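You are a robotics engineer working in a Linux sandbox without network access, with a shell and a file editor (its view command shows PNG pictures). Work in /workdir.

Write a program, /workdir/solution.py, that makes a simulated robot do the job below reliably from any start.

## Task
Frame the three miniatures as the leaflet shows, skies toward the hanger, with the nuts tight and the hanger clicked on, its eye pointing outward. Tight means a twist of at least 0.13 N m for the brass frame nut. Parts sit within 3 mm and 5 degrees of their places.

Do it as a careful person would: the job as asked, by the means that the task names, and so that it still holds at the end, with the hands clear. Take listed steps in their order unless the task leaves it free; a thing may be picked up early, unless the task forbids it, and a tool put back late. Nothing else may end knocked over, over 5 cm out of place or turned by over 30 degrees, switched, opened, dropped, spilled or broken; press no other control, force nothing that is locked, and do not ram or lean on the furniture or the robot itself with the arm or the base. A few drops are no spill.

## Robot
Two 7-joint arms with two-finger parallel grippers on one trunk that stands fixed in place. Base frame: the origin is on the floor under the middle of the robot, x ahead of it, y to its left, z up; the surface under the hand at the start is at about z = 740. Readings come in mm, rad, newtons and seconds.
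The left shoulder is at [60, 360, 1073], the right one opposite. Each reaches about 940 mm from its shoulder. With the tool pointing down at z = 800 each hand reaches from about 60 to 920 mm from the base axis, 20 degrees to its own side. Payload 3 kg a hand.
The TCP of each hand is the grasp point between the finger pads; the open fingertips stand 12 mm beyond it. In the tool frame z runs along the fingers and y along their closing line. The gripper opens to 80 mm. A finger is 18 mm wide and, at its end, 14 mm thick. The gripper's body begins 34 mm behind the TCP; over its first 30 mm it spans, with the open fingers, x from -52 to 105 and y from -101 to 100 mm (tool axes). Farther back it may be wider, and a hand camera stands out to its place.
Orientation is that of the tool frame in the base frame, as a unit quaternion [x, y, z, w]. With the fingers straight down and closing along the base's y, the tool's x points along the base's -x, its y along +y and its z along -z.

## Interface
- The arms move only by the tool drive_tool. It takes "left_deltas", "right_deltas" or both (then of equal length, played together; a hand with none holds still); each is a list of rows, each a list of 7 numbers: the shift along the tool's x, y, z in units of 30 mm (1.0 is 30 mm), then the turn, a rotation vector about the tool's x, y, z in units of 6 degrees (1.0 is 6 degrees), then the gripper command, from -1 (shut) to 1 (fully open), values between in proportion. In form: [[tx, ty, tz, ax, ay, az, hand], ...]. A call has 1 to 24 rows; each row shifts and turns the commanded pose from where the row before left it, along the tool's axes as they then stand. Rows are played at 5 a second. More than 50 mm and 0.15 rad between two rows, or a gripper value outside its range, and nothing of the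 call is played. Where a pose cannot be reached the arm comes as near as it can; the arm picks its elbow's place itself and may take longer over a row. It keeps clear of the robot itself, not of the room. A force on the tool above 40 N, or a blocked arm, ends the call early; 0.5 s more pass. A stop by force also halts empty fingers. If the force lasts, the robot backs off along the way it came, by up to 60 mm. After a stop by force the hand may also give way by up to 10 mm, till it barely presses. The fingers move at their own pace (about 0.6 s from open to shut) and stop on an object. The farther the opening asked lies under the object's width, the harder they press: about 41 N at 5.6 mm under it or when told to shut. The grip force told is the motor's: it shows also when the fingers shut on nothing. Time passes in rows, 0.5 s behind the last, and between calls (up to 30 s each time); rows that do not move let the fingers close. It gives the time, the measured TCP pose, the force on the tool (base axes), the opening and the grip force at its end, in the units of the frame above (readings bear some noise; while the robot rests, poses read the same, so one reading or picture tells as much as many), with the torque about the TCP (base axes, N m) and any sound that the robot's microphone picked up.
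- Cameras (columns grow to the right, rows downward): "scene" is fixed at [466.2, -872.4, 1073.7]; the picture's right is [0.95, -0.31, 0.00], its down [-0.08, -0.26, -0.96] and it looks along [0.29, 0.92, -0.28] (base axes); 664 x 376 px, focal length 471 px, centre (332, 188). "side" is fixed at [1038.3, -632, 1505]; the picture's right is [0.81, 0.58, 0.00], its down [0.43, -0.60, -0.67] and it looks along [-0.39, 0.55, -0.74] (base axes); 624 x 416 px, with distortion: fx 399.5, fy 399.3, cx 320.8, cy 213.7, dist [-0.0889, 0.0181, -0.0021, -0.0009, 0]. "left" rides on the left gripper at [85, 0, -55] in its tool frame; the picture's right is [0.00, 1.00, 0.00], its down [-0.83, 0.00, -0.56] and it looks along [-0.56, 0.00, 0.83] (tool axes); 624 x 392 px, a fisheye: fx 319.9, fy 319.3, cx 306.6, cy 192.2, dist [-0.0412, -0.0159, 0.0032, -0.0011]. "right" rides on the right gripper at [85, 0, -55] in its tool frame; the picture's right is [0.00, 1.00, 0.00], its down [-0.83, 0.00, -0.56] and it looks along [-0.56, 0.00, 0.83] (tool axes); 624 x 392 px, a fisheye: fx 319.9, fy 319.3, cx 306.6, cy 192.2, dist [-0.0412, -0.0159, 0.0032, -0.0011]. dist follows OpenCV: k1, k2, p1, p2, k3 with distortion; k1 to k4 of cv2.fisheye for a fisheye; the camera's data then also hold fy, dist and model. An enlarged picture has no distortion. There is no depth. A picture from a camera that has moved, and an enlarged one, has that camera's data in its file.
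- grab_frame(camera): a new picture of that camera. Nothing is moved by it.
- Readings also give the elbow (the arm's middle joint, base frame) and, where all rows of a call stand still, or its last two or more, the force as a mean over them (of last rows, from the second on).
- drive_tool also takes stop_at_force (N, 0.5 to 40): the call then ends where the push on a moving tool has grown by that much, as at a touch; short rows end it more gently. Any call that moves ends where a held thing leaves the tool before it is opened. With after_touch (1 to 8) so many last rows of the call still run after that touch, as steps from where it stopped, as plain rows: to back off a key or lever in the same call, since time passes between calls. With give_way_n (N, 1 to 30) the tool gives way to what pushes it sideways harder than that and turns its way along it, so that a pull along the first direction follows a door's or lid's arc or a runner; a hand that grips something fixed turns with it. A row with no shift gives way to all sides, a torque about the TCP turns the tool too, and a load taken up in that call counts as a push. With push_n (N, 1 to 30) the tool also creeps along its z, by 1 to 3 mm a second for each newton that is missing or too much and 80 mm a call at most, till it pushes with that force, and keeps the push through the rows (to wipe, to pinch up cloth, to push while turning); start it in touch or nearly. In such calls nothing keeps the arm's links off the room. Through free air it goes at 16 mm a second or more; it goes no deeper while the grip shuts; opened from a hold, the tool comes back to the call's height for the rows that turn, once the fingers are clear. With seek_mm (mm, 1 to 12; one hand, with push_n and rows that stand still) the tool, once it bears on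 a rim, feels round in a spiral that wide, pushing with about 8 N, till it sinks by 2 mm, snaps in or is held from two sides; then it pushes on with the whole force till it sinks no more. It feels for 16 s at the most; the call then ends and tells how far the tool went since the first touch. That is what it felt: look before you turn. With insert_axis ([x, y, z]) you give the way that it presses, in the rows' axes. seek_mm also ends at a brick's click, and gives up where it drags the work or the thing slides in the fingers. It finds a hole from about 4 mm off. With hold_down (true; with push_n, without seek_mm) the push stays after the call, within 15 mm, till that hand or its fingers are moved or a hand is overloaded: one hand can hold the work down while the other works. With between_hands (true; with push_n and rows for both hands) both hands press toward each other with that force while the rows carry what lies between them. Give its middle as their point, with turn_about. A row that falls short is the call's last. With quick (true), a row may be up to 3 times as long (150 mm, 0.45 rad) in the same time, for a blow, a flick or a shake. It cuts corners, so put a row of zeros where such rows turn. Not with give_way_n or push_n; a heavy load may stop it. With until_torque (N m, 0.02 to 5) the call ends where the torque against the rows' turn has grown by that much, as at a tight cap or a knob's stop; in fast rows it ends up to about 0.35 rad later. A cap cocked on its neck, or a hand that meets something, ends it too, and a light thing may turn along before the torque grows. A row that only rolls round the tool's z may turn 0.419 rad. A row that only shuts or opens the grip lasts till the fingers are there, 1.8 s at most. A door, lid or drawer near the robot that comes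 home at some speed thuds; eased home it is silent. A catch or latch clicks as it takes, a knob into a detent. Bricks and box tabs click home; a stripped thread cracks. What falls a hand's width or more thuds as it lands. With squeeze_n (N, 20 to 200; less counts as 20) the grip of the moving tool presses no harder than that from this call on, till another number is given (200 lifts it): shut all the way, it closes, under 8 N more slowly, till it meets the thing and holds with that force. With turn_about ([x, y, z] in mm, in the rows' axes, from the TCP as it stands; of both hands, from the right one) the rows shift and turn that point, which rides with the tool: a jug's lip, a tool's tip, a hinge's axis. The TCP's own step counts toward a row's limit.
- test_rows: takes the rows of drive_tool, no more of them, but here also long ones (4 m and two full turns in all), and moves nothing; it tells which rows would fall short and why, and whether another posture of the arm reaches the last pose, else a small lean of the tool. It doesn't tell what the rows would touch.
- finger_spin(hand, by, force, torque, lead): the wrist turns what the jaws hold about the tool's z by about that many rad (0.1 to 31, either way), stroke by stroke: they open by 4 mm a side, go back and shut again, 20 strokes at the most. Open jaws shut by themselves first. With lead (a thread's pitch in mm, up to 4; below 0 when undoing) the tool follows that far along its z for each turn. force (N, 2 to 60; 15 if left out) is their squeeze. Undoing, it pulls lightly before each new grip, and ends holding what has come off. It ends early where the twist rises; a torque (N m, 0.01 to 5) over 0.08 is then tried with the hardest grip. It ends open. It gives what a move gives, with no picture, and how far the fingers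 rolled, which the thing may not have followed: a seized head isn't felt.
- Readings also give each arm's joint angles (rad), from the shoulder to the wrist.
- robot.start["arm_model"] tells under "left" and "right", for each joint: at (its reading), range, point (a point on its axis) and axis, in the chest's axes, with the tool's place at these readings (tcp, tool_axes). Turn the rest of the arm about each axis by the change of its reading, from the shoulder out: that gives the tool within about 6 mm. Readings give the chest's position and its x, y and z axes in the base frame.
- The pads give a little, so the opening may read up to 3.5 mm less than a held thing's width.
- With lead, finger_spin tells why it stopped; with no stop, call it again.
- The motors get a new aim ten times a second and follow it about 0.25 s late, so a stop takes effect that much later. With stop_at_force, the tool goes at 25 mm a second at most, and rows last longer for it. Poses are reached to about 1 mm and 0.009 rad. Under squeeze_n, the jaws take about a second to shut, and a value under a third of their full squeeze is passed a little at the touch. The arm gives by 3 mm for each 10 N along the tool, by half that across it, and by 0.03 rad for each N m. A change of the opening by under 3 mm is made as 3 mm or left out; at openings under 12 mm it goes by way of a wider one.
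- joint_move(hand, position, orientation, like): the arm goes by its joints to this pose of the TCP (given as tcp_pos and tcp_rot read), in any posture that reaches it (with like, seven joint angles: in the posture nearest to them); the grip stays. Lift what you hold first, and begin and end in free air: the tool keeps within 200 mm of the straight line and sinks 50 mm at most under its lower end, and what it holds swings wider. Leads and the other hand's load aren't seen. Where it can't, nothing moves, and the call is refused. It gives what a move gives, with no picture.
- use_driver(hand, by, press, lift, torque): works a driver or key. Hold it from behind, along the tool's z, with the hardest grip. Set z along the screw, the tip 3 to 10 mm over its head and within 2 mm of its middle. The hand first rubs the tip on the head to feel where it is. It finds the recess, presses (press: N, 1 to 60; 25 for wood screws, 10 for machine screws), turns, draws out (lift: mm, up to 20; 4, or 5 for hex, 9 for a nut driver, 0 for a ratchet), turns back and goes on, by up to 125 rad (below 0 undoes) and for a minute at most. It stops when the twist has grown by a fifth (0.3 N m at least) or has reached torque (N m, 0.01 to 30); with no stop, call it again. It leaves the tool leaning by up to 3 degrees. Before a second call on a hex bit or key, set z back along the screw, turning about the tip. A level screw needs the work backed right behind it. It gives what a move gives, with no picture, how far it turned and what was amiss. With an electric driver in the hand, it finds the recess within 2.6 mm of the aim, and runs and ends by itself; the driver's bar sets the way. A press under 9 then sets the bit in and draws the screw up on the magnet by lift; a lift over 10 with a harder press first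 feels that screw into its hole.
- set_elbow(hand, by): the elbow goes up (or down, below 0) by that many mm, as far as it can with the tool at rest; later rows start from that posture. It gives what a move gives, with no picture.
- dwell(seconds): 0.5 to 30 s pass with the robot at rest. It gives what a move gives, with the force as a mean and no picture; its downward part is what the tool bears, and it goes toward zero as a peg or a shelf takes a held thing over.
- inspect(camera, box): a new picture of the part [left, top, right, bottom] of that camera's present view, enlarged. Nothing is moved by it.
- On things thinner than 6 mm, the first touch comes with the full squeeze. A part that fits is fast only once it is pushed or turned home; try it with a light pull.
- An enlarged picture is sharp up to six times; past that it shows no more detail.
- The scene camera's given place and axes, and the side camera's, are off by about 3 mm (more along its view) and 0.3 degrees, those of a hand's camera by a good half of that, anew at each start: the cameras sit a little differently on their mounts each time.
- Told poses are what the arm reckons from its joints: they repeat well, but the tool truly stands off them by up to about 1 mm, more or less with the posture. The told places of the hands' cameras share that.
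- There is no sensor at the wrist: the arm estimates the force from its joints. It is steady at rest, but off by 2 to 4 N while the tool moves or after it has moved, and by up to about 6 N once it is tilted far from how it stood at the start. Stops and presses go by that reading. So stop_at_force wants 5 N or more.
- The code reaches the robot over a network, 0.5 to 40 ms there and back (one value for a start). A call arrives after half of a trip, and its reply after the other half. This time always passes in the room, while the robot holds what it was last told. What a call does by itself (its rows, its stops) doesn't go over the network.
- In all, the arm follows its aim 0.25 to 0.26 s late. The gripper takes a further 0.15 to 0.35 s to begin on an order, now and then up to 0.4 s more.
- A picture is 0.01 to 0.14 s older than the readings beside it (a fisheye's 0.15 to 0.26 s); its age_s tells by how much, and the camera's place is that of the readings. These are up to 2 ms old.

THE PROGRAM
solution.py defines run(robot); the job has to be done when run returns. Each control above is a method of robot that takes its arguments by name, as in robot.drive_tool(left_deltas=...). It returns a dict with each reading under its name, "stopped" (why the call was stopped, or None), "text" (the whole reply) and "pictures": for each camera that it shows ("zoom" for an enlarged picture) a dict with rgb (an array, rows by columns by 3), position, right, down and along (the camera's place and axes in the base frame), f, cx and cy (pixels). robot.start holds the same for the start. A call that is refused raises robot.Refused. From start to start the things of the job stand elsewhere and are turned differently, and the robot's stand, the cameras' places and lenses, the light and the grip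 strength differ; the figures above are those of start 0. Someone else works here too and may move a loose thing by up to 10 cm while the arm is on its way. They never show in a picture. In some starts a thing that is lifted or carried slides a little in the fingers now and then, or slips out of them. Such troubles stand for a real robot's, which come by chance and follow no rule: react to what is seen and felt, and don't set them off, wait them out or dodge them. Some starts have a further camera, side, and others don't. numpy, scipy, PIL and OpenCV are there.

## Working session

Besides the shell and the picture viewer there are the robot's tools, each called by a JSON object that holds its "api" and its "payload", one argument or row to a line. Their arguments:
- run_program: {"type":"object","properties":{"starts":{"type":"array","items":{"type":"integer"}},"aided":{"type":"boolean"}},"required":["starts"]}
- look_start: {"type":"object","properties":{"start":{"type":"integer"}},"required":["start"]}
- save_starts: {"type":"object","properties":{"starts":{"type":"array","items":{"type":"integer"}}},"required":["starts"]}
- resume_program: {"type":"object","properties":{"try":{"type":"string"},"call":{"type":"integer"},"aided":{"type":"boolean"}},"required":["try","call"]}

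Start 0 reads:
time: 0.0
left_tcp_pos: [672.7, 175.3, 1060.6]
left_tcp_rot: [0.0, 1.0, 0.0, 0.0]
left_ft_force: [0.0, 0.0, 0.0]
left_torque: [0.0, 0.0, 0.0]
left_finger_gap: 80.1
left_gripper_force: 0.1
left_joint angles: [0.213, 0.288, 0.089, 1.714, -0.028, 1.141, 0.311]
left_elbow: [223.1, 317.2, 1353.0]
right_tcp_pos: [619.0, -258.9, 1064.0]
right_tcp_rot: [0.0, 1.0, 0.0, 0.0]
right_ft_force: [0.0, 0.0, 0.0]
right_torque: [0.0, 0.0, 0.0]
right_finger_gap: 80.1
right_gripper_force: 0.0
right_joint angles: [0.094, 0.068, 0.087, 2.002, -0.007, 1.072, 0.183]
right_elbow: [162.2, -343.0, 1383.0]
chest position: [0.1, -0.0, 1072.9]
chest axes: [[1.0, -0.0002, 0.0], [0.0002, 1.0, 0.0], [0.0, 0.0, 1.0]]
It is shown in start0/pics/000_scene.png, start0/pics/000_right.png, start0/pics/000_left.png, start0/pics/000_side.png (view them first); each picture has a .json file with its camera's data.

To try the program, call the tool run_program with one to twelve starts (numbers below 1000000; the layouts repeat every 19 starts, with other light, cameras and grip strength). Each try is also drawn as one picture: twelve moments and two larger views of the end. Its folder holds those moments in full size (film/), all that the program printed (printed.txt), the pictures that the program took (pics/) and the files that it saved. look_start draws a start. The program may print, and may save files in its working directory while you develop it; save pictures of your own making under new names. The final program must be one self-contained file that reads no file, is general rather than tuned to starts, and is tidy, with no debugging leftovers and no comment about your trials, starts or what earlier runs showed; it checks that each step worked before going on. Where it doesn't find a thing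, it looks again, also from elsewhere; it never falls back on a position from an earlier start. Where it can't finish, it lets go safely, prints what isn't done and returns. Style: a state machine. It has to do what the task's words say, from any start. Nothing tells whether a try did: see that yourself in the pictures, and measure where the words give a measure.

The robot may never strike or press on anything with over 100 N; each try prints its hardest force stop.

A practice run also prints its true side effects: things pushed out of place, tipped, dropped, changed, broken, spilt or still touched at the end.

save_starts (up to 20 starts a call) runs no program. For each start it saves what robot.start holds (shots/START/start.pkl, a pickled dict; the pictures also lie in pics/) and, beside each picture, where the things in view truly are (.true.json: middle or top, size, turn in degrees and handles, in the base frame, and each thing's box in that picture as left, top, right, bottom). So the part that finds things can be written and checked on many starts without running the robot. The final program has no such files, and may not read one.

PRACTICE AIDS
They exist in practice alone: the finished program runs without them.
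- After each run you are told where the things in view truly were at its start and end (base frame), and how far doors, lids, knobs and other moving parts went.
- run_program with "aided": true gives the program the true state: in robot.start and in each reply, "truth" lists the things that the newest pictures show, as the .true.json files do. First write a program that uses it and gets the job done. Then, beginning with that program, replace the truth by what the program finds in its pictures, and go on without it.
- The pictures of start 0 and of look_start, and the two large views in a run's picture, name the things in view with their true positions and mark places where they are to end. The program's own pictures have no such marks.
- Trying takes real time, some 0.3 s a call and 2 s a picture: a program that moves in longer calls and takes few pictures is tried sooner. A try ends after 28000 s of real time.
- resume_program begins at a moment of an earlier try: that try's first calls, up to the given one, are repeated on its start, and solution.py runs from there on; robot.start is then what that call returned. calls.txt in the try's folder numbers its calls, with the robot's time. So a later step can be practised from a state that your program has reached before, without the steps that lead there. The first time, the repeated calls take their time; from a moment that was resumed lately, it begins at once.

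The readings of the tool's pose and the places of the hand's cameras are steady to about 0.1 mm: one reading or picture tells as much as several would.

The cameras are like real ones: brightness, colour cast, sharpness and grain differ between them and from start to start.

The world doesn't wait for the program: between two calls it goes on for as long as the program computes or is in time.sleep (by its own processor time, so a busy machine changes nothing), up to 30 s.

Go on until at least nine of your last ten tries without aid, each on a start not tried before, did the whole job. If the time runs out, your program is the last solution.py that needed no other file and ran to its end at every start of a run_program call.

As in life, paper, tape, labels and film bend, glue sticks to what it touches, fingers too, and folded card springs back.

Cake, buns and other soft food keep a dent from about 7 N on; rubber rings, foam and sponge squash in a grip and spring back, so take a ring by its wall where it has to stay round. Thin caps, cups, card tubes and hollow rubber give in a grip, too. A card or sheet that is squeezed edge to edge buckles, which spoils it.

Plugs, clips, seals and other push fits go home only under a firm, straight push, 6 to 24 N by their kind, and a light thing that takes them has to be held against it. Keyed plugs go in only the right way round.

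```bash
cd /workdir && ls -laR . | head -50 && cat start0/pics/*.json; nproc; free -g; python3 -c "import cv2, numpy, scipy; print(cv2.__version__, numpy.__version__, scipy.__version__)"
```

```text
.:
total 16
drwxr-xr-x  4 agent agent 4096 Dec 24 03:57 .
drwxr-xr-x 22 root  root  4096 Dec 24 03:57 ..
drwxr-xr-x  2 agent agent 4096 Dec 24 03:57 pics
drwxr-xr-x  3 agent agent 4096 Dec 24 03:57 start0

./pics:
total 8
drwxr-xr-x 2 agent agent 4096 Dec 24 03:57 .
drwxr-xr-x 4 agent agent 4096 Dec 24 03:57 ..

./start0:
total 12
drwxr-xr-x 3 agent agent 4096 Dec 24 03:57 .
drwxr-xr-x 4 agent agent 4096 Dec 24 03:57 ..
drwxr-xr-x 2 agent agent 4096 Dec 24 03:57 pics

./start0/pics:
total 1484
drwxr-xr-x 2 agent agent   4096 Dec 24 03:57 .
drwxr-xr-x 3 agent agent   4096 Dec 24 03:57 ..
-rw-r--r-- 1 agent agent    273 Jan  1  1970 000_left.json
-rw-r--r-- 1 agent agent 352179 Jan  1  1970 000_left.png
-rw-r--r-- 1 agent agent    273 Jan  1  1970 000_right.json
-rw-r--r-- 1 agent agent 343360 Jan  1  1970 000_right.png
-rw-r--r-- 1 agent agent    197 Jan  1  1970 000_scene.json
-rw-r--r-- 1 agent agent 401713 Jan  1  1970 000_scene.png
-rw-r--r-- 1 agent agent    275 Jan  1  1970 000_side.json
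-rw-r--r-- 1 agent agent 389713 Jan  1  1970 000_side.png
{"position": [587.9, 175.3, 1115.8], "right": [0.0024, 1.0, -0.0016], "down": [0.8276, -0.0011, 0.5614], "along": [0.5614, -0.0026, -0.8276], "f": 319.9, "cx": 306.6, "cy": 192.2, "fy": 319.3, "dist": [-0.0412, -0.0159, 0.0032, -0.0011], "model": "fisheye", "age_s": 0.225}{"position": [533.6, -258.7, 1118.9], "right": [0.0029, 1.0, -0.0017], "down": [0.8275, -0.0015, 0.5614], "along": [0.5614, -0.003, -0.8275], "f": 319.9, "cx": 306.6, "cy": 192.2, "fy": 319.3, "dist": [-0.0412, -0.0159, 0.0032, -0.0011], "model": "fisheye", "age_s": 0.214}{"position": [466.2, -872.4, 1073.7], "right": [0.9521, -0.3057, 0.0], "down": [-0.0843, -0.2627, -0.9612], "along": [0.2938, 0.9152, -0.2759], "f": 471.0, "cx": 332.0, "cy": 188.0, "age_s": 0.042}{"position": [1038.3, -632.0, 1505.0], "right": [0.8146, 0.58, 0.0], "down": [0.4306, -0.6049, -0.6698], "along": [-0.3885, 0.5456, -0.7425], "f": 399.5, "cx": 320.8, "cy": 213.7, "fy": 399.3, "dist": [-0.0889, 0.0181, -0.0021, -0.0009, 0], "model": "radial", "age_s": 0.053}2
               total        used        free      shared  buff/cache   available
Mem:               3           0           3           0           0           3
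Swap:              0           0           0
4.12.0 2.3.5 1.16.1
```

View /workdir/start0/pics/000_scene.png

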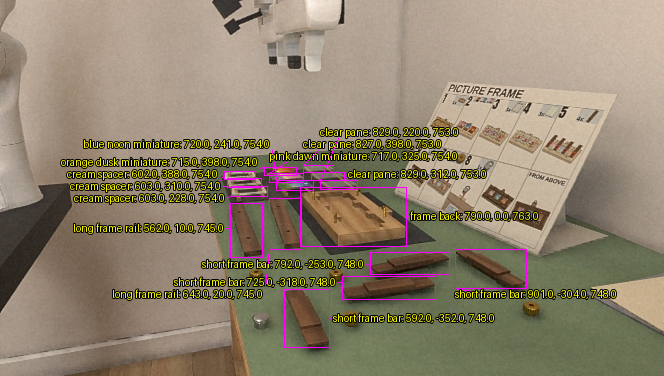

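View /workdir/start0/pics/000_right.png

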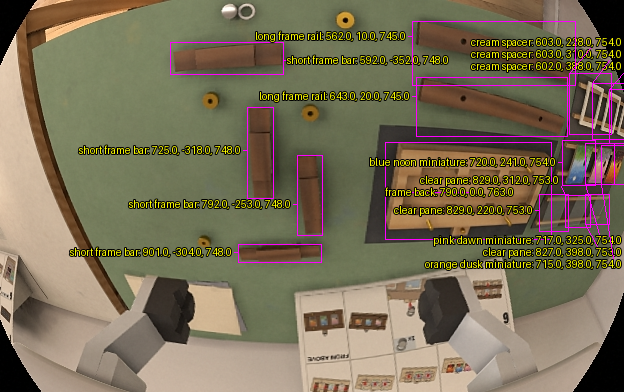

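View /workdir/start0/pics/000_left.png

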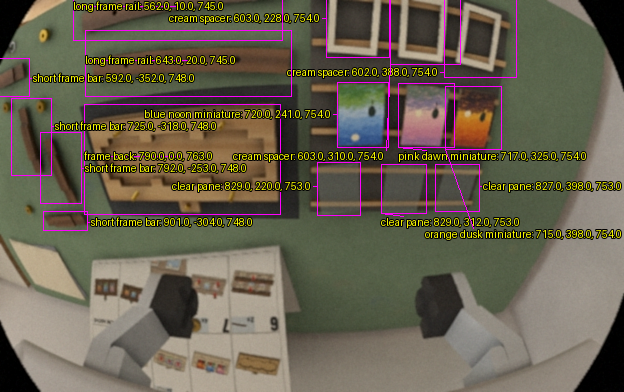

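View /workdir/start0/pics/000_side.png

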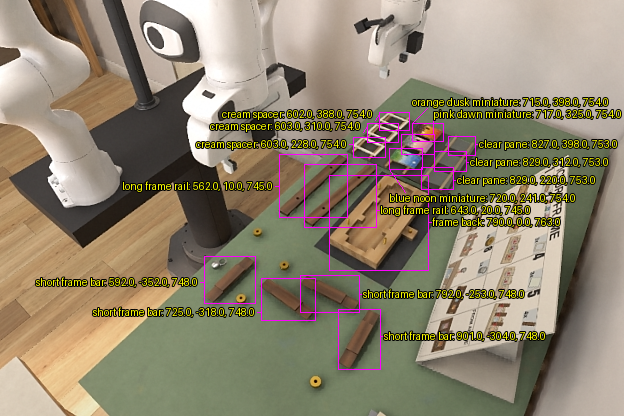

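{"api": "save_starts", "payload": {
  "starts": [0,1,2,3,4,5,6,7,8,9,10,11,12,13,14,15,16,17,18]
}}

```text
shots/0: start.pkl, pics/000_scene.true.json, pics/000_right.true.json, pics/000_left.true.json, pics/000_side.true.json
shots/1: start.pkl, pics/000_scene.true.json, pics/000_right.true.json, pics/000_left.true.json, pics/000_side.true.json
shots/2: start.pkl, pics/000_scene.true.json, pics/000_right.true.json, pics/000_left.true.json, pics/000_side.true.json
shots/3: start.pkl, pics/000_scene.true.json, pics/000_right.true.json, pics/000_left.true.json, pics/000_side.true.json
shots/4: start.pkl, pics/000_scene.true.json, pics/000_right.true.json, pics/000_left.true.json, pics/000_side.true.json
shots/5: start.pkl, pics/000_scene.true.json, pics/000_right.true.json, pics/000_left.true.json, pics/000_side.true.json
shots/6: start.pkl, pics/000_scene.true.json, pics/000_right.true.json, pics/000_left.true.json, pics/000_side.true.json
shots/7: start.pkl, pics/000_scene.true.json, pics/000_right.true.json, pics/000_left.true.json, pics/000_side.true.json
shots/8: start.pkl, pics/000_scene.true.json, pics/000_right.true.json, pics/000_left.true.json, pics/000_side.true.json
shots/9: start.pkl, pics/000_scene.true.json, pics/000_right.true.json, pics/000_left.true.json, pics/000_side.true.json
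shots/10: start.pkl, pics/000_scene.true.json, pics/000_right.true.json, pics/000_left.true.json, pics/000_side.true.json
shots/11: start.pkl, pics/000_scene.true.json, pics/000_right.true.json, pics/000_left.true.json, pics/000_side.true.json
shots/12: start.pkl, pics/000_scene.true.json, pics/000_right.true.json, pics/000_left.true.json, pics/000_side.true.json
shots/13: start.pkl, pics/000_scene.true.json, pics/000_right.true.json, pics/000_left.true.json, pics/000_side.true.json
shots/14: start.pkl, pics/000_scene.true.json, pics/000_right.true.json, pics/000_left.true.json, pics/000_side.true.json
shots/15: start.pkl, pics/000_scene.true.json, pics/000_right.true.json, pics/000_left.true.json, pics/000_side.true.json
shots/16: start.pkl, pics/000_scene.true.json, pics/000_right.true.json, pics/000_left.true.json, pics/000_side.true.json
shots/17: start.pkl, pics/000_scene.true.json, pics/000_right.true.json, pics/000_left.true.json, pics/000_side.true.json
shots/18: start.pkl, pics/000_scene.true.json, pics/000_right.true.json, pics/000_left.true.json, pics/000_side.true.json
```

```bash
cd /workdir && ls shots/0 shots/0/pics && cat shots/0/pics/000_side.true.json; echo; cat shots/0/pics/000_right.true.json | head -c 3000; python3 -c "
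import pickle
d=pickle.load(open('shots/0/start.pkl','rb'))
for k,v in d.items():
    if k=='pictures':
        for c,p in v.items(): print(c,{a:(b if a!='rgb' else b.shape) for a,b in p.items()})
    else: print(k,repr(v))
"
```

```text
shots/0:
pics
start.pkl

shots/0/pics:
000_left.json
000_left.png
000_left.true.json
000_right.json
000_right.png
000_right.true.json
000_scene.json
000_scene.png
000_scene.true.json
000_side.json
000_side.png
000_side.true.json
{"time_s": 0.0, "things": [{"name": "frame back", "centre": [790.0, 0.0, 763.0], "size": [274.0, 162.0, 42.0], "yaw": -90.0, "tilt": 0, "foot_top_z": [742.0, 784.0], "box": [329, 175, 428, 270]}, {"name": "pink dawn miniature", "centre": [717.0, 325.0, 754.0], "size": [56.0, 80.0, 5.0], "yaw": -89.0, "tilt": 0, "foot_top_z": [752.0, 757.0], "box": [401, 134, 434, 154]}, {"name": "cream spacer", "centre": [602.0, 388.0, 754.0], "size": [56.0, 80.0, 4.0], "yaw": -93.0, "tilt": 0, "foot_top_z": [752.0, 756.0], "box": [379, 112, 409, 130]}, {"name": "clear pane", "centre": [827.0, 398.0, 753.0], "size": [56.0, 80.0, 3.0], "yaw": -90.0, "tilt": 0, "foot_top_z": [752.0, 755.0], "box": [448, 136, 475, 155]}, {"name": "blue noon miniature", "centre": [720.0, 241.0, 754.0], "size": [56.0, 80.0, 5.0], "yaw": -87.0, "tilt": 0, "foot_top_z": [752.0, 757.0], "box": [389, 148, 422, 169]}, {"name": "cream spacer", "centre": [603.0, 310.0, 754.0], "size": [56.0, 80.0, 4.0], "yaw": -90.0, "tilt": 0, "foot_top_z": [752.0, 756.0], "box": [367, 123, 398, 142]}, {"name": "clear pane", "centre": [829.0, 312.0, 753.0], "size": [56.0, 80.0, 3.0], "yaw": -89.0, "tilt": 0, "foot_top_z": [752.0, 755.0], "box": [434, 151, 466, 171]}, {"name": "orange dusk miniature", "centre": [715.0, 398.0, 754.0], "size": [56.0, 80.0, 5.0], "yaw": -90.0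, "tilt": 0, "foot_top_z": [752.0, 757.0], "box": [412, 123, 443, 141]}, {"name": "cream spacer", "centre": [603.0, 228.0, 754.0], "size": [56.0, 80.0, 4.0], "yaw": -92.0, "tilt": 0, "foot_top_z": [752.0, 756.0], "box": [353, 137, 385, 157]}, {"name": "clear pane", "centre": [829.0, 220.0, 753.0], "size": [56.0, 80.0, 3.0], "yaw": -83.0, "tilt": 0, "foot_top_z": [752.0, 755.0], "box": [421, 167, 453, 189]}, {"name": "short frame bar", "centre": [792.0, -253.0, 748.0], "size": [26.0, 132.0, 17.0], "yaw": -85.0, "tilt": 0, "foot_top_z": [740.0, 757.0], "box": [300, 275, 359, 312]}, {"name": "short frame bar", "centre": [901.0, -304.0, 748.0], "size": [26.0, 132.0, 17.0], "yaw": 5.0, "tilt": 0, "foot_top_z": [740.0, 757.0], "box": [338, 309, 380, 369]}, {"name": "short frame bar", "centre": [725.0, -318.0, 748.0], "size": [26.0, 132.0, 17.0], "yaw": -92.0, "tilt": 0, "foot_top_z": [740.0, 757.0], "box": [261, 278, 315, 320]}, {"name": "short frame bar", "centre": [592.0, -352.0, 748.0], "size": [26.0, 132.0, 17.0], "yaw": 179.0, "tilt": 0, "foot_top_z": [740.0, 757.0], "box": [204, 256, 255, 303]}, {"name": "long frame rail", "centre": [562.0, 10.0, 745.0], "size": [274.0, 30.0, 10.0], "yaw": -91.0, "tilt": 0, "foot_top_z": [740.0, 750.0], "box": [279, 154, 347, 217]}, {"name": "long frame rail", "centre": [643.0, 20.0, 745.0], "size": [274.0, 30.0, 10.0], "yaw": -95.0, "tilt": 0, "foot_top_z": [740.0, 750.0], "box": [304, 164, 376, 227]}]}
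{"time_s": 0.0, "things": [{"name": "frame back", "centre": [790.0, 0.0, 763.0], "size": [274.0, 162.0, 42.0], "yaw": -90.0, "tilt": 0, "foot_top_z": [742.0, 784.0], "box": [385, 142, 551, 239]}, {"name": "pink dawn miniature", "centre": [717.0, 325.0, 754.0], "size": [56.0, 80.0, 5.0], "yaw": -89.0, "tilt": 0, "foot_top_z": [752.0, 757.0], "box": [585, 143, 614, 184]}, {"name": "cream spacer", "centre": [602.0, 388.0, 754.0], "size": [56.0, 80.0, 4.0], "yaw": -93.0, "tilt": 0, "foot_top_z": [752.0, 756.0], "box": [609, 89, 639, 143]}, {"name": "clear pane", "centre": [827.0, 398.0, 753.0], "size": [56.0, 80.0, 3.0], "yaw": -90.0, "tilt": 0, "foot_top_z": [752.0, 755.0], "box": [585, 194, 609, 224]}, {"name": "blue noon miniature", "centre": [720.0, 241.0, 754.0], "size": [56.0, 80.0, 5.0], "yaw": -87.0, "tilt": 0, "foot_top_z": [752.0, 757.0], "box": [562, 140, 595, 185]}, {"name": "cream spacer", "centre": [603.0, 310.0, 754.0], "size": [56.0, 80.0, 4.0], "yaw": -90.0, "tilt": 0, "foot_top_z": [752.0, 756.0], "box": [592, 83, 627, 139]}, {"name": "clear pane", "centre": [829.0, 312.0, 753.0], "size": [56.0, 80.0, 3.0], "yaw": -89.0, "tilt": 0, "foot_top_z": [752.0, 755.0], "box": [565, 195, 590, 227]}, {"name": "orange dusk miniature", "centre": [715.0, 398.0, 754.0], "size": [56.0, 80.0, 5.0], "yaw": -90.0, "tilt": 0, "foot_top_z": [752.0, 757.0], "box": [601, 145, 626, 184]}, {"name": "cream spacer", "centre": [603.0, 228.0, 754.0], "size": [56.0, 80.0, 4.0], "yaw": -92.0, "tilt": 0, "foot_top_z": [752.0, 756.0], "box": [569, 73, 611, 134]}, {"name": "clear pane", "centre": [829.0, 220.0, 753.0], "size": [56.0, 80.0, 3.0], "yaw": -83.0, "tilt": 0, "foot_top_z": [752.0, 755.0], "box": [539, 194, 568, 231]}, {"name": "short frame bar", "centre": [792.0, -253.0, 748.0],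 "size": [26.0, 132.0, 17.0], "yaw": -85.0, "tilt": 0, "foot_top_z": [740.0, 757.0], "box": [297, 155, 322, 235]}, {"name": "short frame bar", "centre": [901.0, -304.0, 748.0], "size": [26.0, 132.0, 17.0], "yaw": 5.0, "tilt": 0, "foot_top_z": [740.0, 757.0], "box": [238, 244, 321, 262]}, {"name": "short frame bar", "centre": [725.0, -318.0, 748.0], "size": [26.0, 132.0, 17.0], "yaw": -92.0, "tilt": 0, "foot_top_z": [740.0, 757.0], "box": [247, 107, 273, 198]}, {"name": "short frame bar", "centre": [592.0, -352.0, 748.0], "size": [26.0, 132.0, 17.0], "yaw": 179.0, "tilt": 0, "foot_top_z": [740.0, 757.0], "box": [170, 42, 283, 74]}, {"name": "long frame rail", "centre": [562.0, 10.0, 745.0], "size": [274.0, 30.0, 10.0], "yaw": -91.0, "tilt": 0, "foot_top_z": [740.0, 750.0], "box": [412, 21, 575, 85]}, {"name": "long frame rail", "centre": [643.0, 20.0, 745.0], "size": [274.0, 30.0, 10.0], "yaw": -95.0, "tilt": 0, "foot_top_z": [740.0, 750.0], "box": [416, 77, 567, 136]}]}stopped None
text 'time: 0.0\nleft_tcp_pos: [672.7, 175.3, 1060.6]\nleft_tcp_rot: [0.0, 1.0, 0.0, 0.0]\nleft_ft_force: [0.0, 0.0, 0.0]\nleft_torque: [0.0, 0.0, 0.0]\nleft_finger_gap: 80.1\nleft_gripper_force: 0.1\nleft_joint angles: [0.213, 0.288, 0.089, 1.714, -0.028, 1.141, 0.311]\nleft_elbow: [223.1, 317.2, 1353.0]\nright_tcp_pos: [619.0, -258.9, 1064.0]\nright_tcp_rot: [0.0, 1.0, 0.0, 0.0]\nright_ft_force: [0.0, 0.0, 0.0]\nright_torque: [0.0, 0.0, 0.0]\nright_finger_gap: 80.1\nright_gripper_force: 0.0\nright_joint angles: [0.094, 0.068, 0.087, 2.002, -0.007, 1.072, 0.183]\nright_elbow: [162.2, -343.0, 1383.0]\nchest position: [0.1, -0.0, 1072.9]\nchest axes: [[1.0, -0.0002, 0.0], [0.0002, 1.0, 0.0], [0.0, 0.0, 1.0]]'
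time 0.0
left_tcp_pos [672.7, 175.3, 1060.6]
left_tcp_rot [0.0, 1.0, 0.0, 0.0]
left_ft_force [0.0, 0.0, 0.0]
left_torque [0.0, 0.0, 0.0]
left_finger_gap 80.1
left_gripper_force 0.1
left_joint angles [0.213, 0.288, 0.089, 1.714, -0.028, 1.141, 0.311]
left_elbow [223.1, 317.2, 1353.0]
right_tcp_pos [619.0, -258.9, 1064.0]
right_tcp_rot [0.0, 1.0, 0.0, 0.0]
right_ft_force [0.0, 0.0, 0.0]
right_torque [0.0, 0.0, 0.0]
right_finger_gap 80.1
right_gripper_force 0.0
right_joint angles [0.094, 0.068, 0.087, 2.002, -0.007, 1.072, 0.183]
right_elbow [162.2, -343.0, 1383.0]
chest position [0.1, -0.0, 1072.9]
chest axes [[1.0, -0.0002, 0.0], [0.0002, 1.0, 0.0], [0.0, 0.0, 1.0]]
scene {'position': array([ 466.2, -872.4, 1073.7]), 'right': array([ 0.9521, -0.3057,  0.    ]), 'down': array([-0.0843, -0.2627, -0.9612]), 'along': array([ 0.2938,  0.9152, -0.2759]), 'f': 471.0, 'cx': 332.0, 'cy': 188.0, 'age_s': 0.042, 'rgb': (376, 664, 3)}
right {'position': array([ 533.6, -258.7, 1118.9]), 'right': array([ 0.0029,  1.    , -0.0017]), 'down': array([ 0.8275, -0.0015,  0.5614]), 'along': array([ 0.5614, -0.003 , -0.8275]), 'f': 319.9, 'cx': 306.6, 'cy': 192.2, 'fy': 319.3, 'dist': array([-0.0412, -0.0159,  0.0032, -0.0011]), 'model': 'fisheye', 'age_s': 0.214, 'rgb': (392, 624, 3)}
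left {'position': array([ 587.9,  175.3, 1115.8]), 'right': array([ 0.0024,  1.    , -0.0016]), 'down': array([ 0.8276, -0.0011,  0.5614]), 'along': array([ 0.5614, -0.0026, -0.8276]), 'f': 319.9, 'cx': 306.6, 'cy': 192.2, 'fy': 319.3, 'dist': array([-0.0412, -0.0159,  0.0032, -0.0011]), 'model': 'fisheye', 'age_s': 0.225, 'rgb': (392, 624, 3)}
side {'position': array([1038.3, -632. , 1505. ]), 'right': array([0.8146, 0.58  , 0.    ]), 'down': array([ 0.4306, -0.6049, -0.6698]), 'along': array([-0.3885,  0.5456, -0.7425]), 'f': 399.5, 'cx': 320.8, 'cy': 213.7, 'fy': 399.3, 'dist': array([-0.0889,  0.0181, -0.0021, -0.0009,  0.    ]), 'model': 'radial', 'age_s': 0.053, 'rgb': (416, 624, 3)}
arm_model {'left': {'at': [0.21345, 0.28833, 0.08884, 1.71356, -0.0281, 1.14145, 0.31049], 'range': [[-2.86234, 2.86234], [-1.72788, 1.72788], [-2.86234, 2.86234], [0.10472, 3.03687], [-2.86234, 2.86234], [-0.57596, 3.12414], [-3.64774, 2.07694]], 'point': [[60.0, 360.0, 0.0], [60.0, 360.0, 0.0], [147.8, 341.0, 303.0], [223.2, 317.1, 279.6], [589.1, 202.2, 194.5], [589.1, 202.2, 194.5], [672.8, 175.4, 87.5]], 'axis': [[0.0, 0.0, -1.0], [0.2119, 0.9773, 0.0], [-0.2778, 0.0602, -0.9587], [0.2942, 0.9554, -0.0252], [-0.8656, 0.2775, 0.4167], [0.3054, 0.9522, 0.0003], [0.0004, -0.0004, 1.0]], 'slides': [False, False, False, False, False, False, False], 'tcp': [672.8, 175.4, -12.5], 'tool_axes': [[-1.0, -0.0001, 0.0004], [-0.0001, 1.0, 0.0004], [-0.0004, 0.0004, -1.0]]}, 'right': {'at': [0.0939, 0.06842, 0.08674, 2.00242, -0.00681, 1.07128, 0.18396], 'range': [[-2.86234, 2.86234], [-1.72788, 1.72788], [-2.86234, 2.86234], [0.10472, 3.03687], [-2.86234, 2.86234], [-0.57596, 3.12414], [-3.64774, 2.07694]], 'point': [[60.0, -360.0, 0.0], [60.0, -360.0, 0.0], [81.5, -358.0, 315.3], [162.5, -343.2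, 309.6], [532.8, -274.9, 198.0], [532.8, -274.9, 198.0], [619.3, -258.8, 91.0]], 'axis': [[0.0, 0.0, 1.0], [-0.0938, 0.9956, 0.0], [0.0681, 0.0064, 0.9977], [-0.1795, 0.9837, 0.0059], [0.8629, 0.1604, -0.4792], [-0.1827, 0.9832, 0.0], [-0.0003, -0.0001, -1.0]], 'slides': [False, False, False, False, False, False, False], 'tcp': [619.3, -258.8, -9.0], 'tool_axes': [[-1.0, 0.0003, 0.0003], [0.0003, 1.0, -0.0001], [-0.0003, -0.0001, -1.0]]}}
```

```bash
cd /workdir && mkdir -p dev && cat > dev/mont.py <<'E'
import pickle, numpy as np, cv2, sys
for cam in ['scene','side','left','right']:
    for part,rng in enumerate([range(0,9),range(9,19)]):
        ims=[]
        for s in rng:
            d=pickle.load(open(f'shots/{s}/start.pkl','rb'))
            im=d['pictures'][cam]['rgb'].copy()
            cv2.putText(im,str(s),(5,20),0,0.7,(255,255,0),2)
            ims.append(cv2.resize(im,(624,392)))
        while len(ims)%3: ims.append(ims[0]*0)
        M=np.vstack([np.hstack(ims[i:i+3]) for i in range(0,len(ims),3)])
        cv2.imwrite(f'dev/m_{cam}{part}.png',M[...,::-1])
E
python3 dev/mont.py; python3 - <<'E'
import json,pickle,glob
for s in range(19):
    d=pickle.load(open(f'/workdir/shots/{s}/start.pkl','rb'))
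    T={}
    for f in glob.glob(f'/workdir/shots/{s}/pics/*.true.json'):
        for t in json.load(open(f))['things']:
            T[(t['name'],tuple(t['centre']))]=t
    print(s,d['left_tcp_pos'],d['right_tcp_pos'],d['chest position'],list(d['pictures']), d['pictures']['left']['rgb'].shape, d['pictures']['left']['f'], d['pictures']['right']['f'])
    print('   ', '; '.join(f"{k[0].split()[0]}{k[0].split()[-1][:3]} {int(k[1][0])},{int(k[1][1])},{int(k[1][2])} {int(t['yaw'])}" for k,t in sorted(T.items())))
E
```

```text
0 [672.7, 175.3, 1060.6] [619.0, -258.9, 1064.0] [0.1, -0.0, 1072.9] ['scene', 'right', 'left', 'side'] (392, 624, 3) 319.9 319.9
    bluemin 720,241,754 -87; clearpan 827,398,753 -90; clearpan 829,220,753 -83; clearpan 829,312,753 -89; creamspa 602,388,754 -93; creamspa 603,228,754 -92; creamspa 603,310,754 -90; framebac 790,0,763 -90; longrai 562,10,745 -91; longrai 643,20,745 -95; orangemin 715,398,754 -90; pinkmin 717,325,754 -89; shortbar 592,-352,748 179; shortbar 725,-318,748 -92; shortbar 792,-253,748 -85; shortbar 901,-304,748 5
1 [493.3, 305.3, 1036.1] [651.3, -160.6, 995.7] [-0.0, -0.1, 1073.1] ['scene', 'right', 'left', 'side'] (392, 624, 3) 319.9 319.9
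    bluemin 516,384,754 -95; clearpan 627,460,753 -90; clearpan 628,374,753 -94; clearpan 628,540,753 -92; creamspa 400,560,754 -91; creamspa 403,460,754 -90; creamspa 406,370,754 -90; framebac 617,174,763 107; longrai 367,65,745 -79; longrai 451,140,745 -90; orangemin 515,549,754 -93; pinkmin 515,460,754 -90; shortbar 407,-328,748 -98; shortbar 534,-52,748 -97; shortbar 576,-131,748 108; shortbar 595,-211,748 83
2 [561.2, 315.3, 1010.3] [475.3, -205.4, 1016.2] [0.0, -0.1, 1072.9] ['scene', 'right', 'left', 'side'] (392, 624, 3) 319.9 319.9
    bluemin 715,372,754 -90; clearpan 824,560,753 -87; clearpan 825,480,753 -86; clearpan 826,361,753 -94; creamspa 601,374,754 -90; creamspa 602,534,754 -91; creamspa 603,460,754 -90; framebac 835,120,763 99; longrai 562,15,745 91; longrai 636,144,745 -92; orangemin 715,548,754 -90; pinkmin 715,460,754 -90; shortbar 686,-336,748 77; shortbar 775,-61,748 -90; shortbar 797,-130,748 -87; shortbar 848,-206,748 -67
3 [567.7, 398.4, 1070.1] [406.1, -60.4, 1072.7] [0.2, -0.2, 1072.9] ['scene', 'right', 'left', 'side'] (392, 624, 3) 319.9 319.9
    bluemin 667,368,754 -92; clearpan 777,462,753 -86; clearpan 777,548,753 -90; clearpan 779,366,753 -93; creamspa 551,556,754 -93; creamspa 553,372,754 -90; creamspa 555,451,754 -94; framebac 740,150,763 -90; longrai 537,136,745 -89; longrai 590,145,745 -90; orangemin 665,548,754 -90; pinkmin 665,460,754 -90; shortbar 621,-95,748 22; shortbar 636,-309,748 12; shortbar 718,-173,748 -154; shortbar 850,-159,748 -67
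4 [548.2, 374.5, 1052.5] [406.1, -58.7, 1075.9] [-0.1, -0.0, 1073.0] ['scene', 'right', 'left', 'side'] (392, 624, 3) 319.9 319.9
    bluemin 515,422,754 -90; clearpan 627,413,753 -89; clearpan 627,598,753 -90; clearpan 629,502,753 -87; creamspa 398,514,754 -89; creamspa 403,598,754 -90; creamspa 407,410,754 -89; framebac 590,200,763 -90; longrai 346,224,745 -90; longrai 430,215,745 -90; orangemin 511,604,754 -85; pinkmin 514,519,754 -87; shortbar 585,-7,748 -117; shortbar 600,-78,748 -91; shortbar 687,-166,748 -91; shortbar 768,-94,748 112
5 [522.2, 281.1, 1053.9] [531.8, -158.6, 1070.7] [0.1, 0.1, 1073.0] ['scene', 'right', 'left', 'side'] (392, 624, 3) 319.9 319.9
    bluemin 615,322,754 -90; clearpan 726,322,753 -90; clearpan 727,410,753 -90; clearpan 727,490,753 -90; creamspa 498,331,754 -91; creamspa 503,410,754 -90; creamspa 504,484,754 -93; framebac 690,100,763 -90; longrai 487,82,745 -87; longrai 540,95,745 -90; orangemin 615,498,754 -90; pinkmin 615,410,754 -90; shortbar 580,-206,748 3; shortbar 608,-350,748 75; shortbar 704,-116,748 -74; shortbar 799,-239,748 -97
6 [477.8, 208.5, 1022.8] [537.7, -173.0, 1030.6] [-0.1, -0.2, 1072.8] ['scene', 'right', 'left', 'side'] (392, 624, 3) 319.9 319.9
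    bluemin 665,372,754 -90; clearpan 775,377,753 -89; clearpan 780,551,753 -92; clearpan 783,468,753 -90; creamspa 553,360,754 -94; creamspa 553,460,754 -90; creamspa 554,546,754 -93; framebac 740,150,763 -90; longrai 505,115,745 -86; longrai 572,157,745 -93; orangemin 669,560,754 -91; pinkmin 667,476,754 -89; shortbar 604,-293,748 -60; shortbar 658,-114,748 86; shortbar 759,-206,748 4; shortbar 868,-34,748 -86
7 [570.4, 237.3, 1021.9] [606.9, -234.3, 1001.9] [0.0, -0.1, 1072.9] ['scene', 'right', 'left', 'side'] (392, 624, 3) 319.9 319.9
    bluemin 715,272,754 -90; clearpan 824,435,753 -92; clearpan 827,272,753 -90; clearpan 829,355,753 -86; creamspa 601,347,754 -93; creamspa 604,257,754 -91; creamspa 606,433,754 -92; framebac 790,50,763 -90; longrai 586,32,745 -93; longrai 647,59,745 -89; orangemin 715,448,754 -90; pinkmin 715,360,754 -90; shortbar 627,-417,748 87; shortbar 813,-171,748 -85; shortbar 889,-402,748 -85; shortbar 912,-248,748 -97
8 [454.6, 356.9, 1044.4] [557.3, -121.6, 991.4] [-0.0, 0.1, 1072.9] ['scene', 'right', 'left', 'side'] (392, 624, 3) 319.9 319.9
    bluemin 617,408,754 -91; clearpan 725,514,753 -90; clearpan 727,437,753 -89; clearpan 727,598,753 -90; creamspa 503,422,754 -90; creamspa 503,510,754 -90; creamspa 506,584,754 -87; framebac 672,203,763 -89; longrai 448,218,745 -87; longrai 522,187,745 -93; orangemin 615,598,754 -90; pinkmin 616,500,754 -88; shortbar 482,-25,748 -45; shortbar 687,-142,748 -87; shortbar 727,-29,748 -82; shortbar 740,31,750 96
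9 [476.0, 265.6, 1071.8] [642.9, -229.6, 1059.5] [-0.0, -0.1, 1073.0] ['scene', 'right', 'left', 'side'] (392, 624, 3) 319.9 319.9
    bluemin 664,279,754 -86; clearpan 775,374,753 -89; clearpan 776,463,753 -90; clearpan 777,272,753 -90; creamspa 553,272,754 -90; creamspa 553,448,754 -90; creamspa 557,360,754 -88; framebac 789,80,763 -96; longrai 511,37,745 -87; longrai 580,71,745 -84; orangemin 668,457,754 -89; pinkmin 661,355,754 -90; shortbar 702,-318,748 -84; shortbar 706,-446,748 -60; shortbar 718,-170,748 6; shortbar 837,-127,748 111
10 [514.0, 245.0, 995.2] [549.2, -281.5, 1057.6] [-0.1, -0.1, 1072.9] ['scene', 'right', 'left', 'side'] (392, 624, 3) 319.9 319.9
    bluemin 665,275,754 -84; clearpan 776,436,753 -93; clearpan 777,272,753 -90; clearpan 777,349,753 -96; creamspa 553,272,754 -90; creamspa 553,360,754 -90; creamspa 557,437,754 -88; framebac 754,68,763 102; longrai 528,55,745 -90; longrai 593,54,745 -91; orangemin 665,437,754 -97; pinkmin 661,357,754 -88; shortbar 738,-234,748 -87; shortbar 759,-282,748 -90; shortbar 762,-395,748 -147; shortbar 787,-167,748 73
11 [522.3, 179.1, 1027.5] [570.1, -244.9, 1049.8] [0.1, -0.1, 1073.1] ['scene', 'right', 'left', 'side'] (392, 624, 3) 319.9 319.9
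    bluemin 663,340,754 -87; clearpan 777,322,753 -90; clearpan 777,498,753 -90; clearpan 779,416,753 -87; creamspa 553,322,754 -90; creamspa 553,421,754 -89; creamspa 557,506,754 -92; framebac 740,100,763 -90; longrai 523,94,745 87; longrai 583,100,745 -92; orangemin 665,498,754 -90; pinkmin 667,414,754 -92; shortbar 622,-315,748 -70; shortbar 833,-126,748 -25; shortbar 838,-278,748 113; shortbar 896,105,748 -179
12 [470.3, 247.6, 1012.9] [529.0, -125.7, 1024.9] [0.0, 0.1, 1073.0] ['scene', 'right', 'left', 'side'] (392, 624, 3) 319.9 319.9
    bluemin 662,381,754 -90; clearpan 775,557,753 -86; clearpan 777,460,753 -90; clearpan 778,371,753 -93; creamspa 553,548,754 -90; creamspa 555,467,754 -89; creamspa 558,366,754 -91; framebac 740,150,763 -90; longrai 530,152,745 -90; longrai 590,145,745 -90; orangemin 665,548,754 -90; pinkmin 662,462,754 -87; shortbar 664,-181,748 -92; shortbar 692,-300,748 10; shortbar 729,-99,748 -116; shortbar 870,161,748 0
13 [527.1, 340.1, 1002.6] [408.0, -47.3, 1056.3] [-0.2, 0.0, 1073.1] ['scene', 'right', 'left', 'side'] (392, 624, 3) 319.9 319.9
    bluemin 565,422,754 -90; clearpan 677,517,753 -87; clearpan 677,598,753 -90; clearpan 681,443,753 -91; creamspa 453,422,754 -90; creamspa 453,598,754 -90; creamspa 455,511,754 -89; framebac 640,200,763 -90; longrai 413,190,745 -86; longrai 491,220,745 -93; orangemin 565,598,754 -90; pinkmin 565,510,754 -90; shortbar 479,-14,748 70; shortbar 603,-77,748 -90; shortbar 619,-161,748 -85; shortbar 775,38,748 -12
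14 [429.1, 289.2, 1001.3] [660.9, -143.3, 1030.1] [-0.0, 0.1, 1073.0] ['scene', 'right', 'left', 'side'] (392, 624, 3) 319.9 319.9
    bluemin 670,373,754 -89; clearpan 777,380,753 -91; clearpan 777,460,753 -90; clearpan 777,548,753 -90; creamspa 549,549,754 -87; creamspa 553,366,754 -88; creamspa 555,457,754 -93; framebac 740,150,763 -90; longrai 538,114,745 -91; longrai 593,134,745 -88; orangemin 665,548,754 -90; pinkmin 670,450,754 -90; shortbar 765,-373,748 97; shortbar 777,-134,748 -78; shortbar 802,-230,748 -46; shortbar 858,-58,748 -70
15 [643.3, 267.0, 1060.2] [497.2, -297.9, 986.7] [0.1, -0.1, 1073.0] ['scene', 'right', 'left', 'side'] (392, 624, 3) 319.9 319.9
    bluemin 615,222,754 -90; clearpan 727,222,753 -90; clearpan 727,305,753 -87; clearpan 727,398,753 -90; creamspa 503,222,754 -90; creamspa 503,398,754 -90; creamspa 504,301,754 -89; framebac 690,0,763 -90; longrai 467,-1,745 -84; longrai 560,41,745 93; orangemin 617,391,754 -91; pinkmin 615,310,754 -90; shortbar 515,-442,748 -77; shortbar 685,-309,748 -90; shortbar 790,-374,748 -96; shortbar 836,-261,748 -86
16 [449.2, 255.0, 1052.8] [583.1, -188.4, 1020.4] [0.2, 0.0, 1072.8] ['scene', 'right', 'left', 'side'] (392, 624, 3) 319.9 319.9
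    bluemin 516,312,754 -94; clearpan 627,321,753 -91; clearpan 630,494,753 -89; clearpan 632,411,753 -90; creamspa 401,504,754 -86; creamspa 402,424,754 -96; creamspa 403,322,754 -90; framebac 608,91,763 -84; longrai 391,119,745 -92; longrai 448,96,745 -90; orangemin 515,498,754 -90; pinkmin 515,410,754 -90; shortbar 363,-214,748 -13; shortbar 437,-288,748 171; shortbar 623,-177,748 -140; shortbar 702,-279,748 102
17 [526.9, 245.6, 1025.1] [626.3, -251.5, 1006.4] [0.1, -0.0, 1073.0] ['scene', 'right', 'left', 'side'] (392, 624, 3) 319.9 319.9
    bluemin 618,216,754 -92; clearpan 725,399,753 -89; clearpan 726,221,753 -94; clearpan 730,300,753 -93; creamspa 501,308,754 -87; creamspa 502,393,754 -90; creamspa 503,222,754 -90; framebac 751,25,763 -91; longrai 454,0,745 -91; longrai 514,14,745 -90; orangemin 615,398,754 -90; pinkmin 614,303,754 -85; shortbar 550,-289,748 -114; shortbar 573,-500,748 126; shortbar 709,-345,748 -151; shortbar 795,-502,748 -112
18 [534.5, 203.0, 1040.5] [483.9, -283.7, 1014.8] [0.0, 0.0, 1072.8] ['scene', 'right', 'left', 'side'] (392, 624, 3) 319.9 319.9
    bluemin 665,272,754 -90; clearpan 777,272,753 -90; clearpan 777,360,753 -90; clearpan 777,448,753 -90; creamspa 551,374,754 -88; creamspa 553,448,754 -90; creamspa 556,273,754 -86; framebac 740,50,763 -90; longrai 537,-153,745 -88; longrai 593,64,745 -89; orangemin 665,448,754 -90; pinkmin 665,352,754 -83; shortbar 594,-359,748 118; shortbar 770,-461,748 176; shortbar 806,-160,748 87; shortbar 853,-321,748 -10
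```

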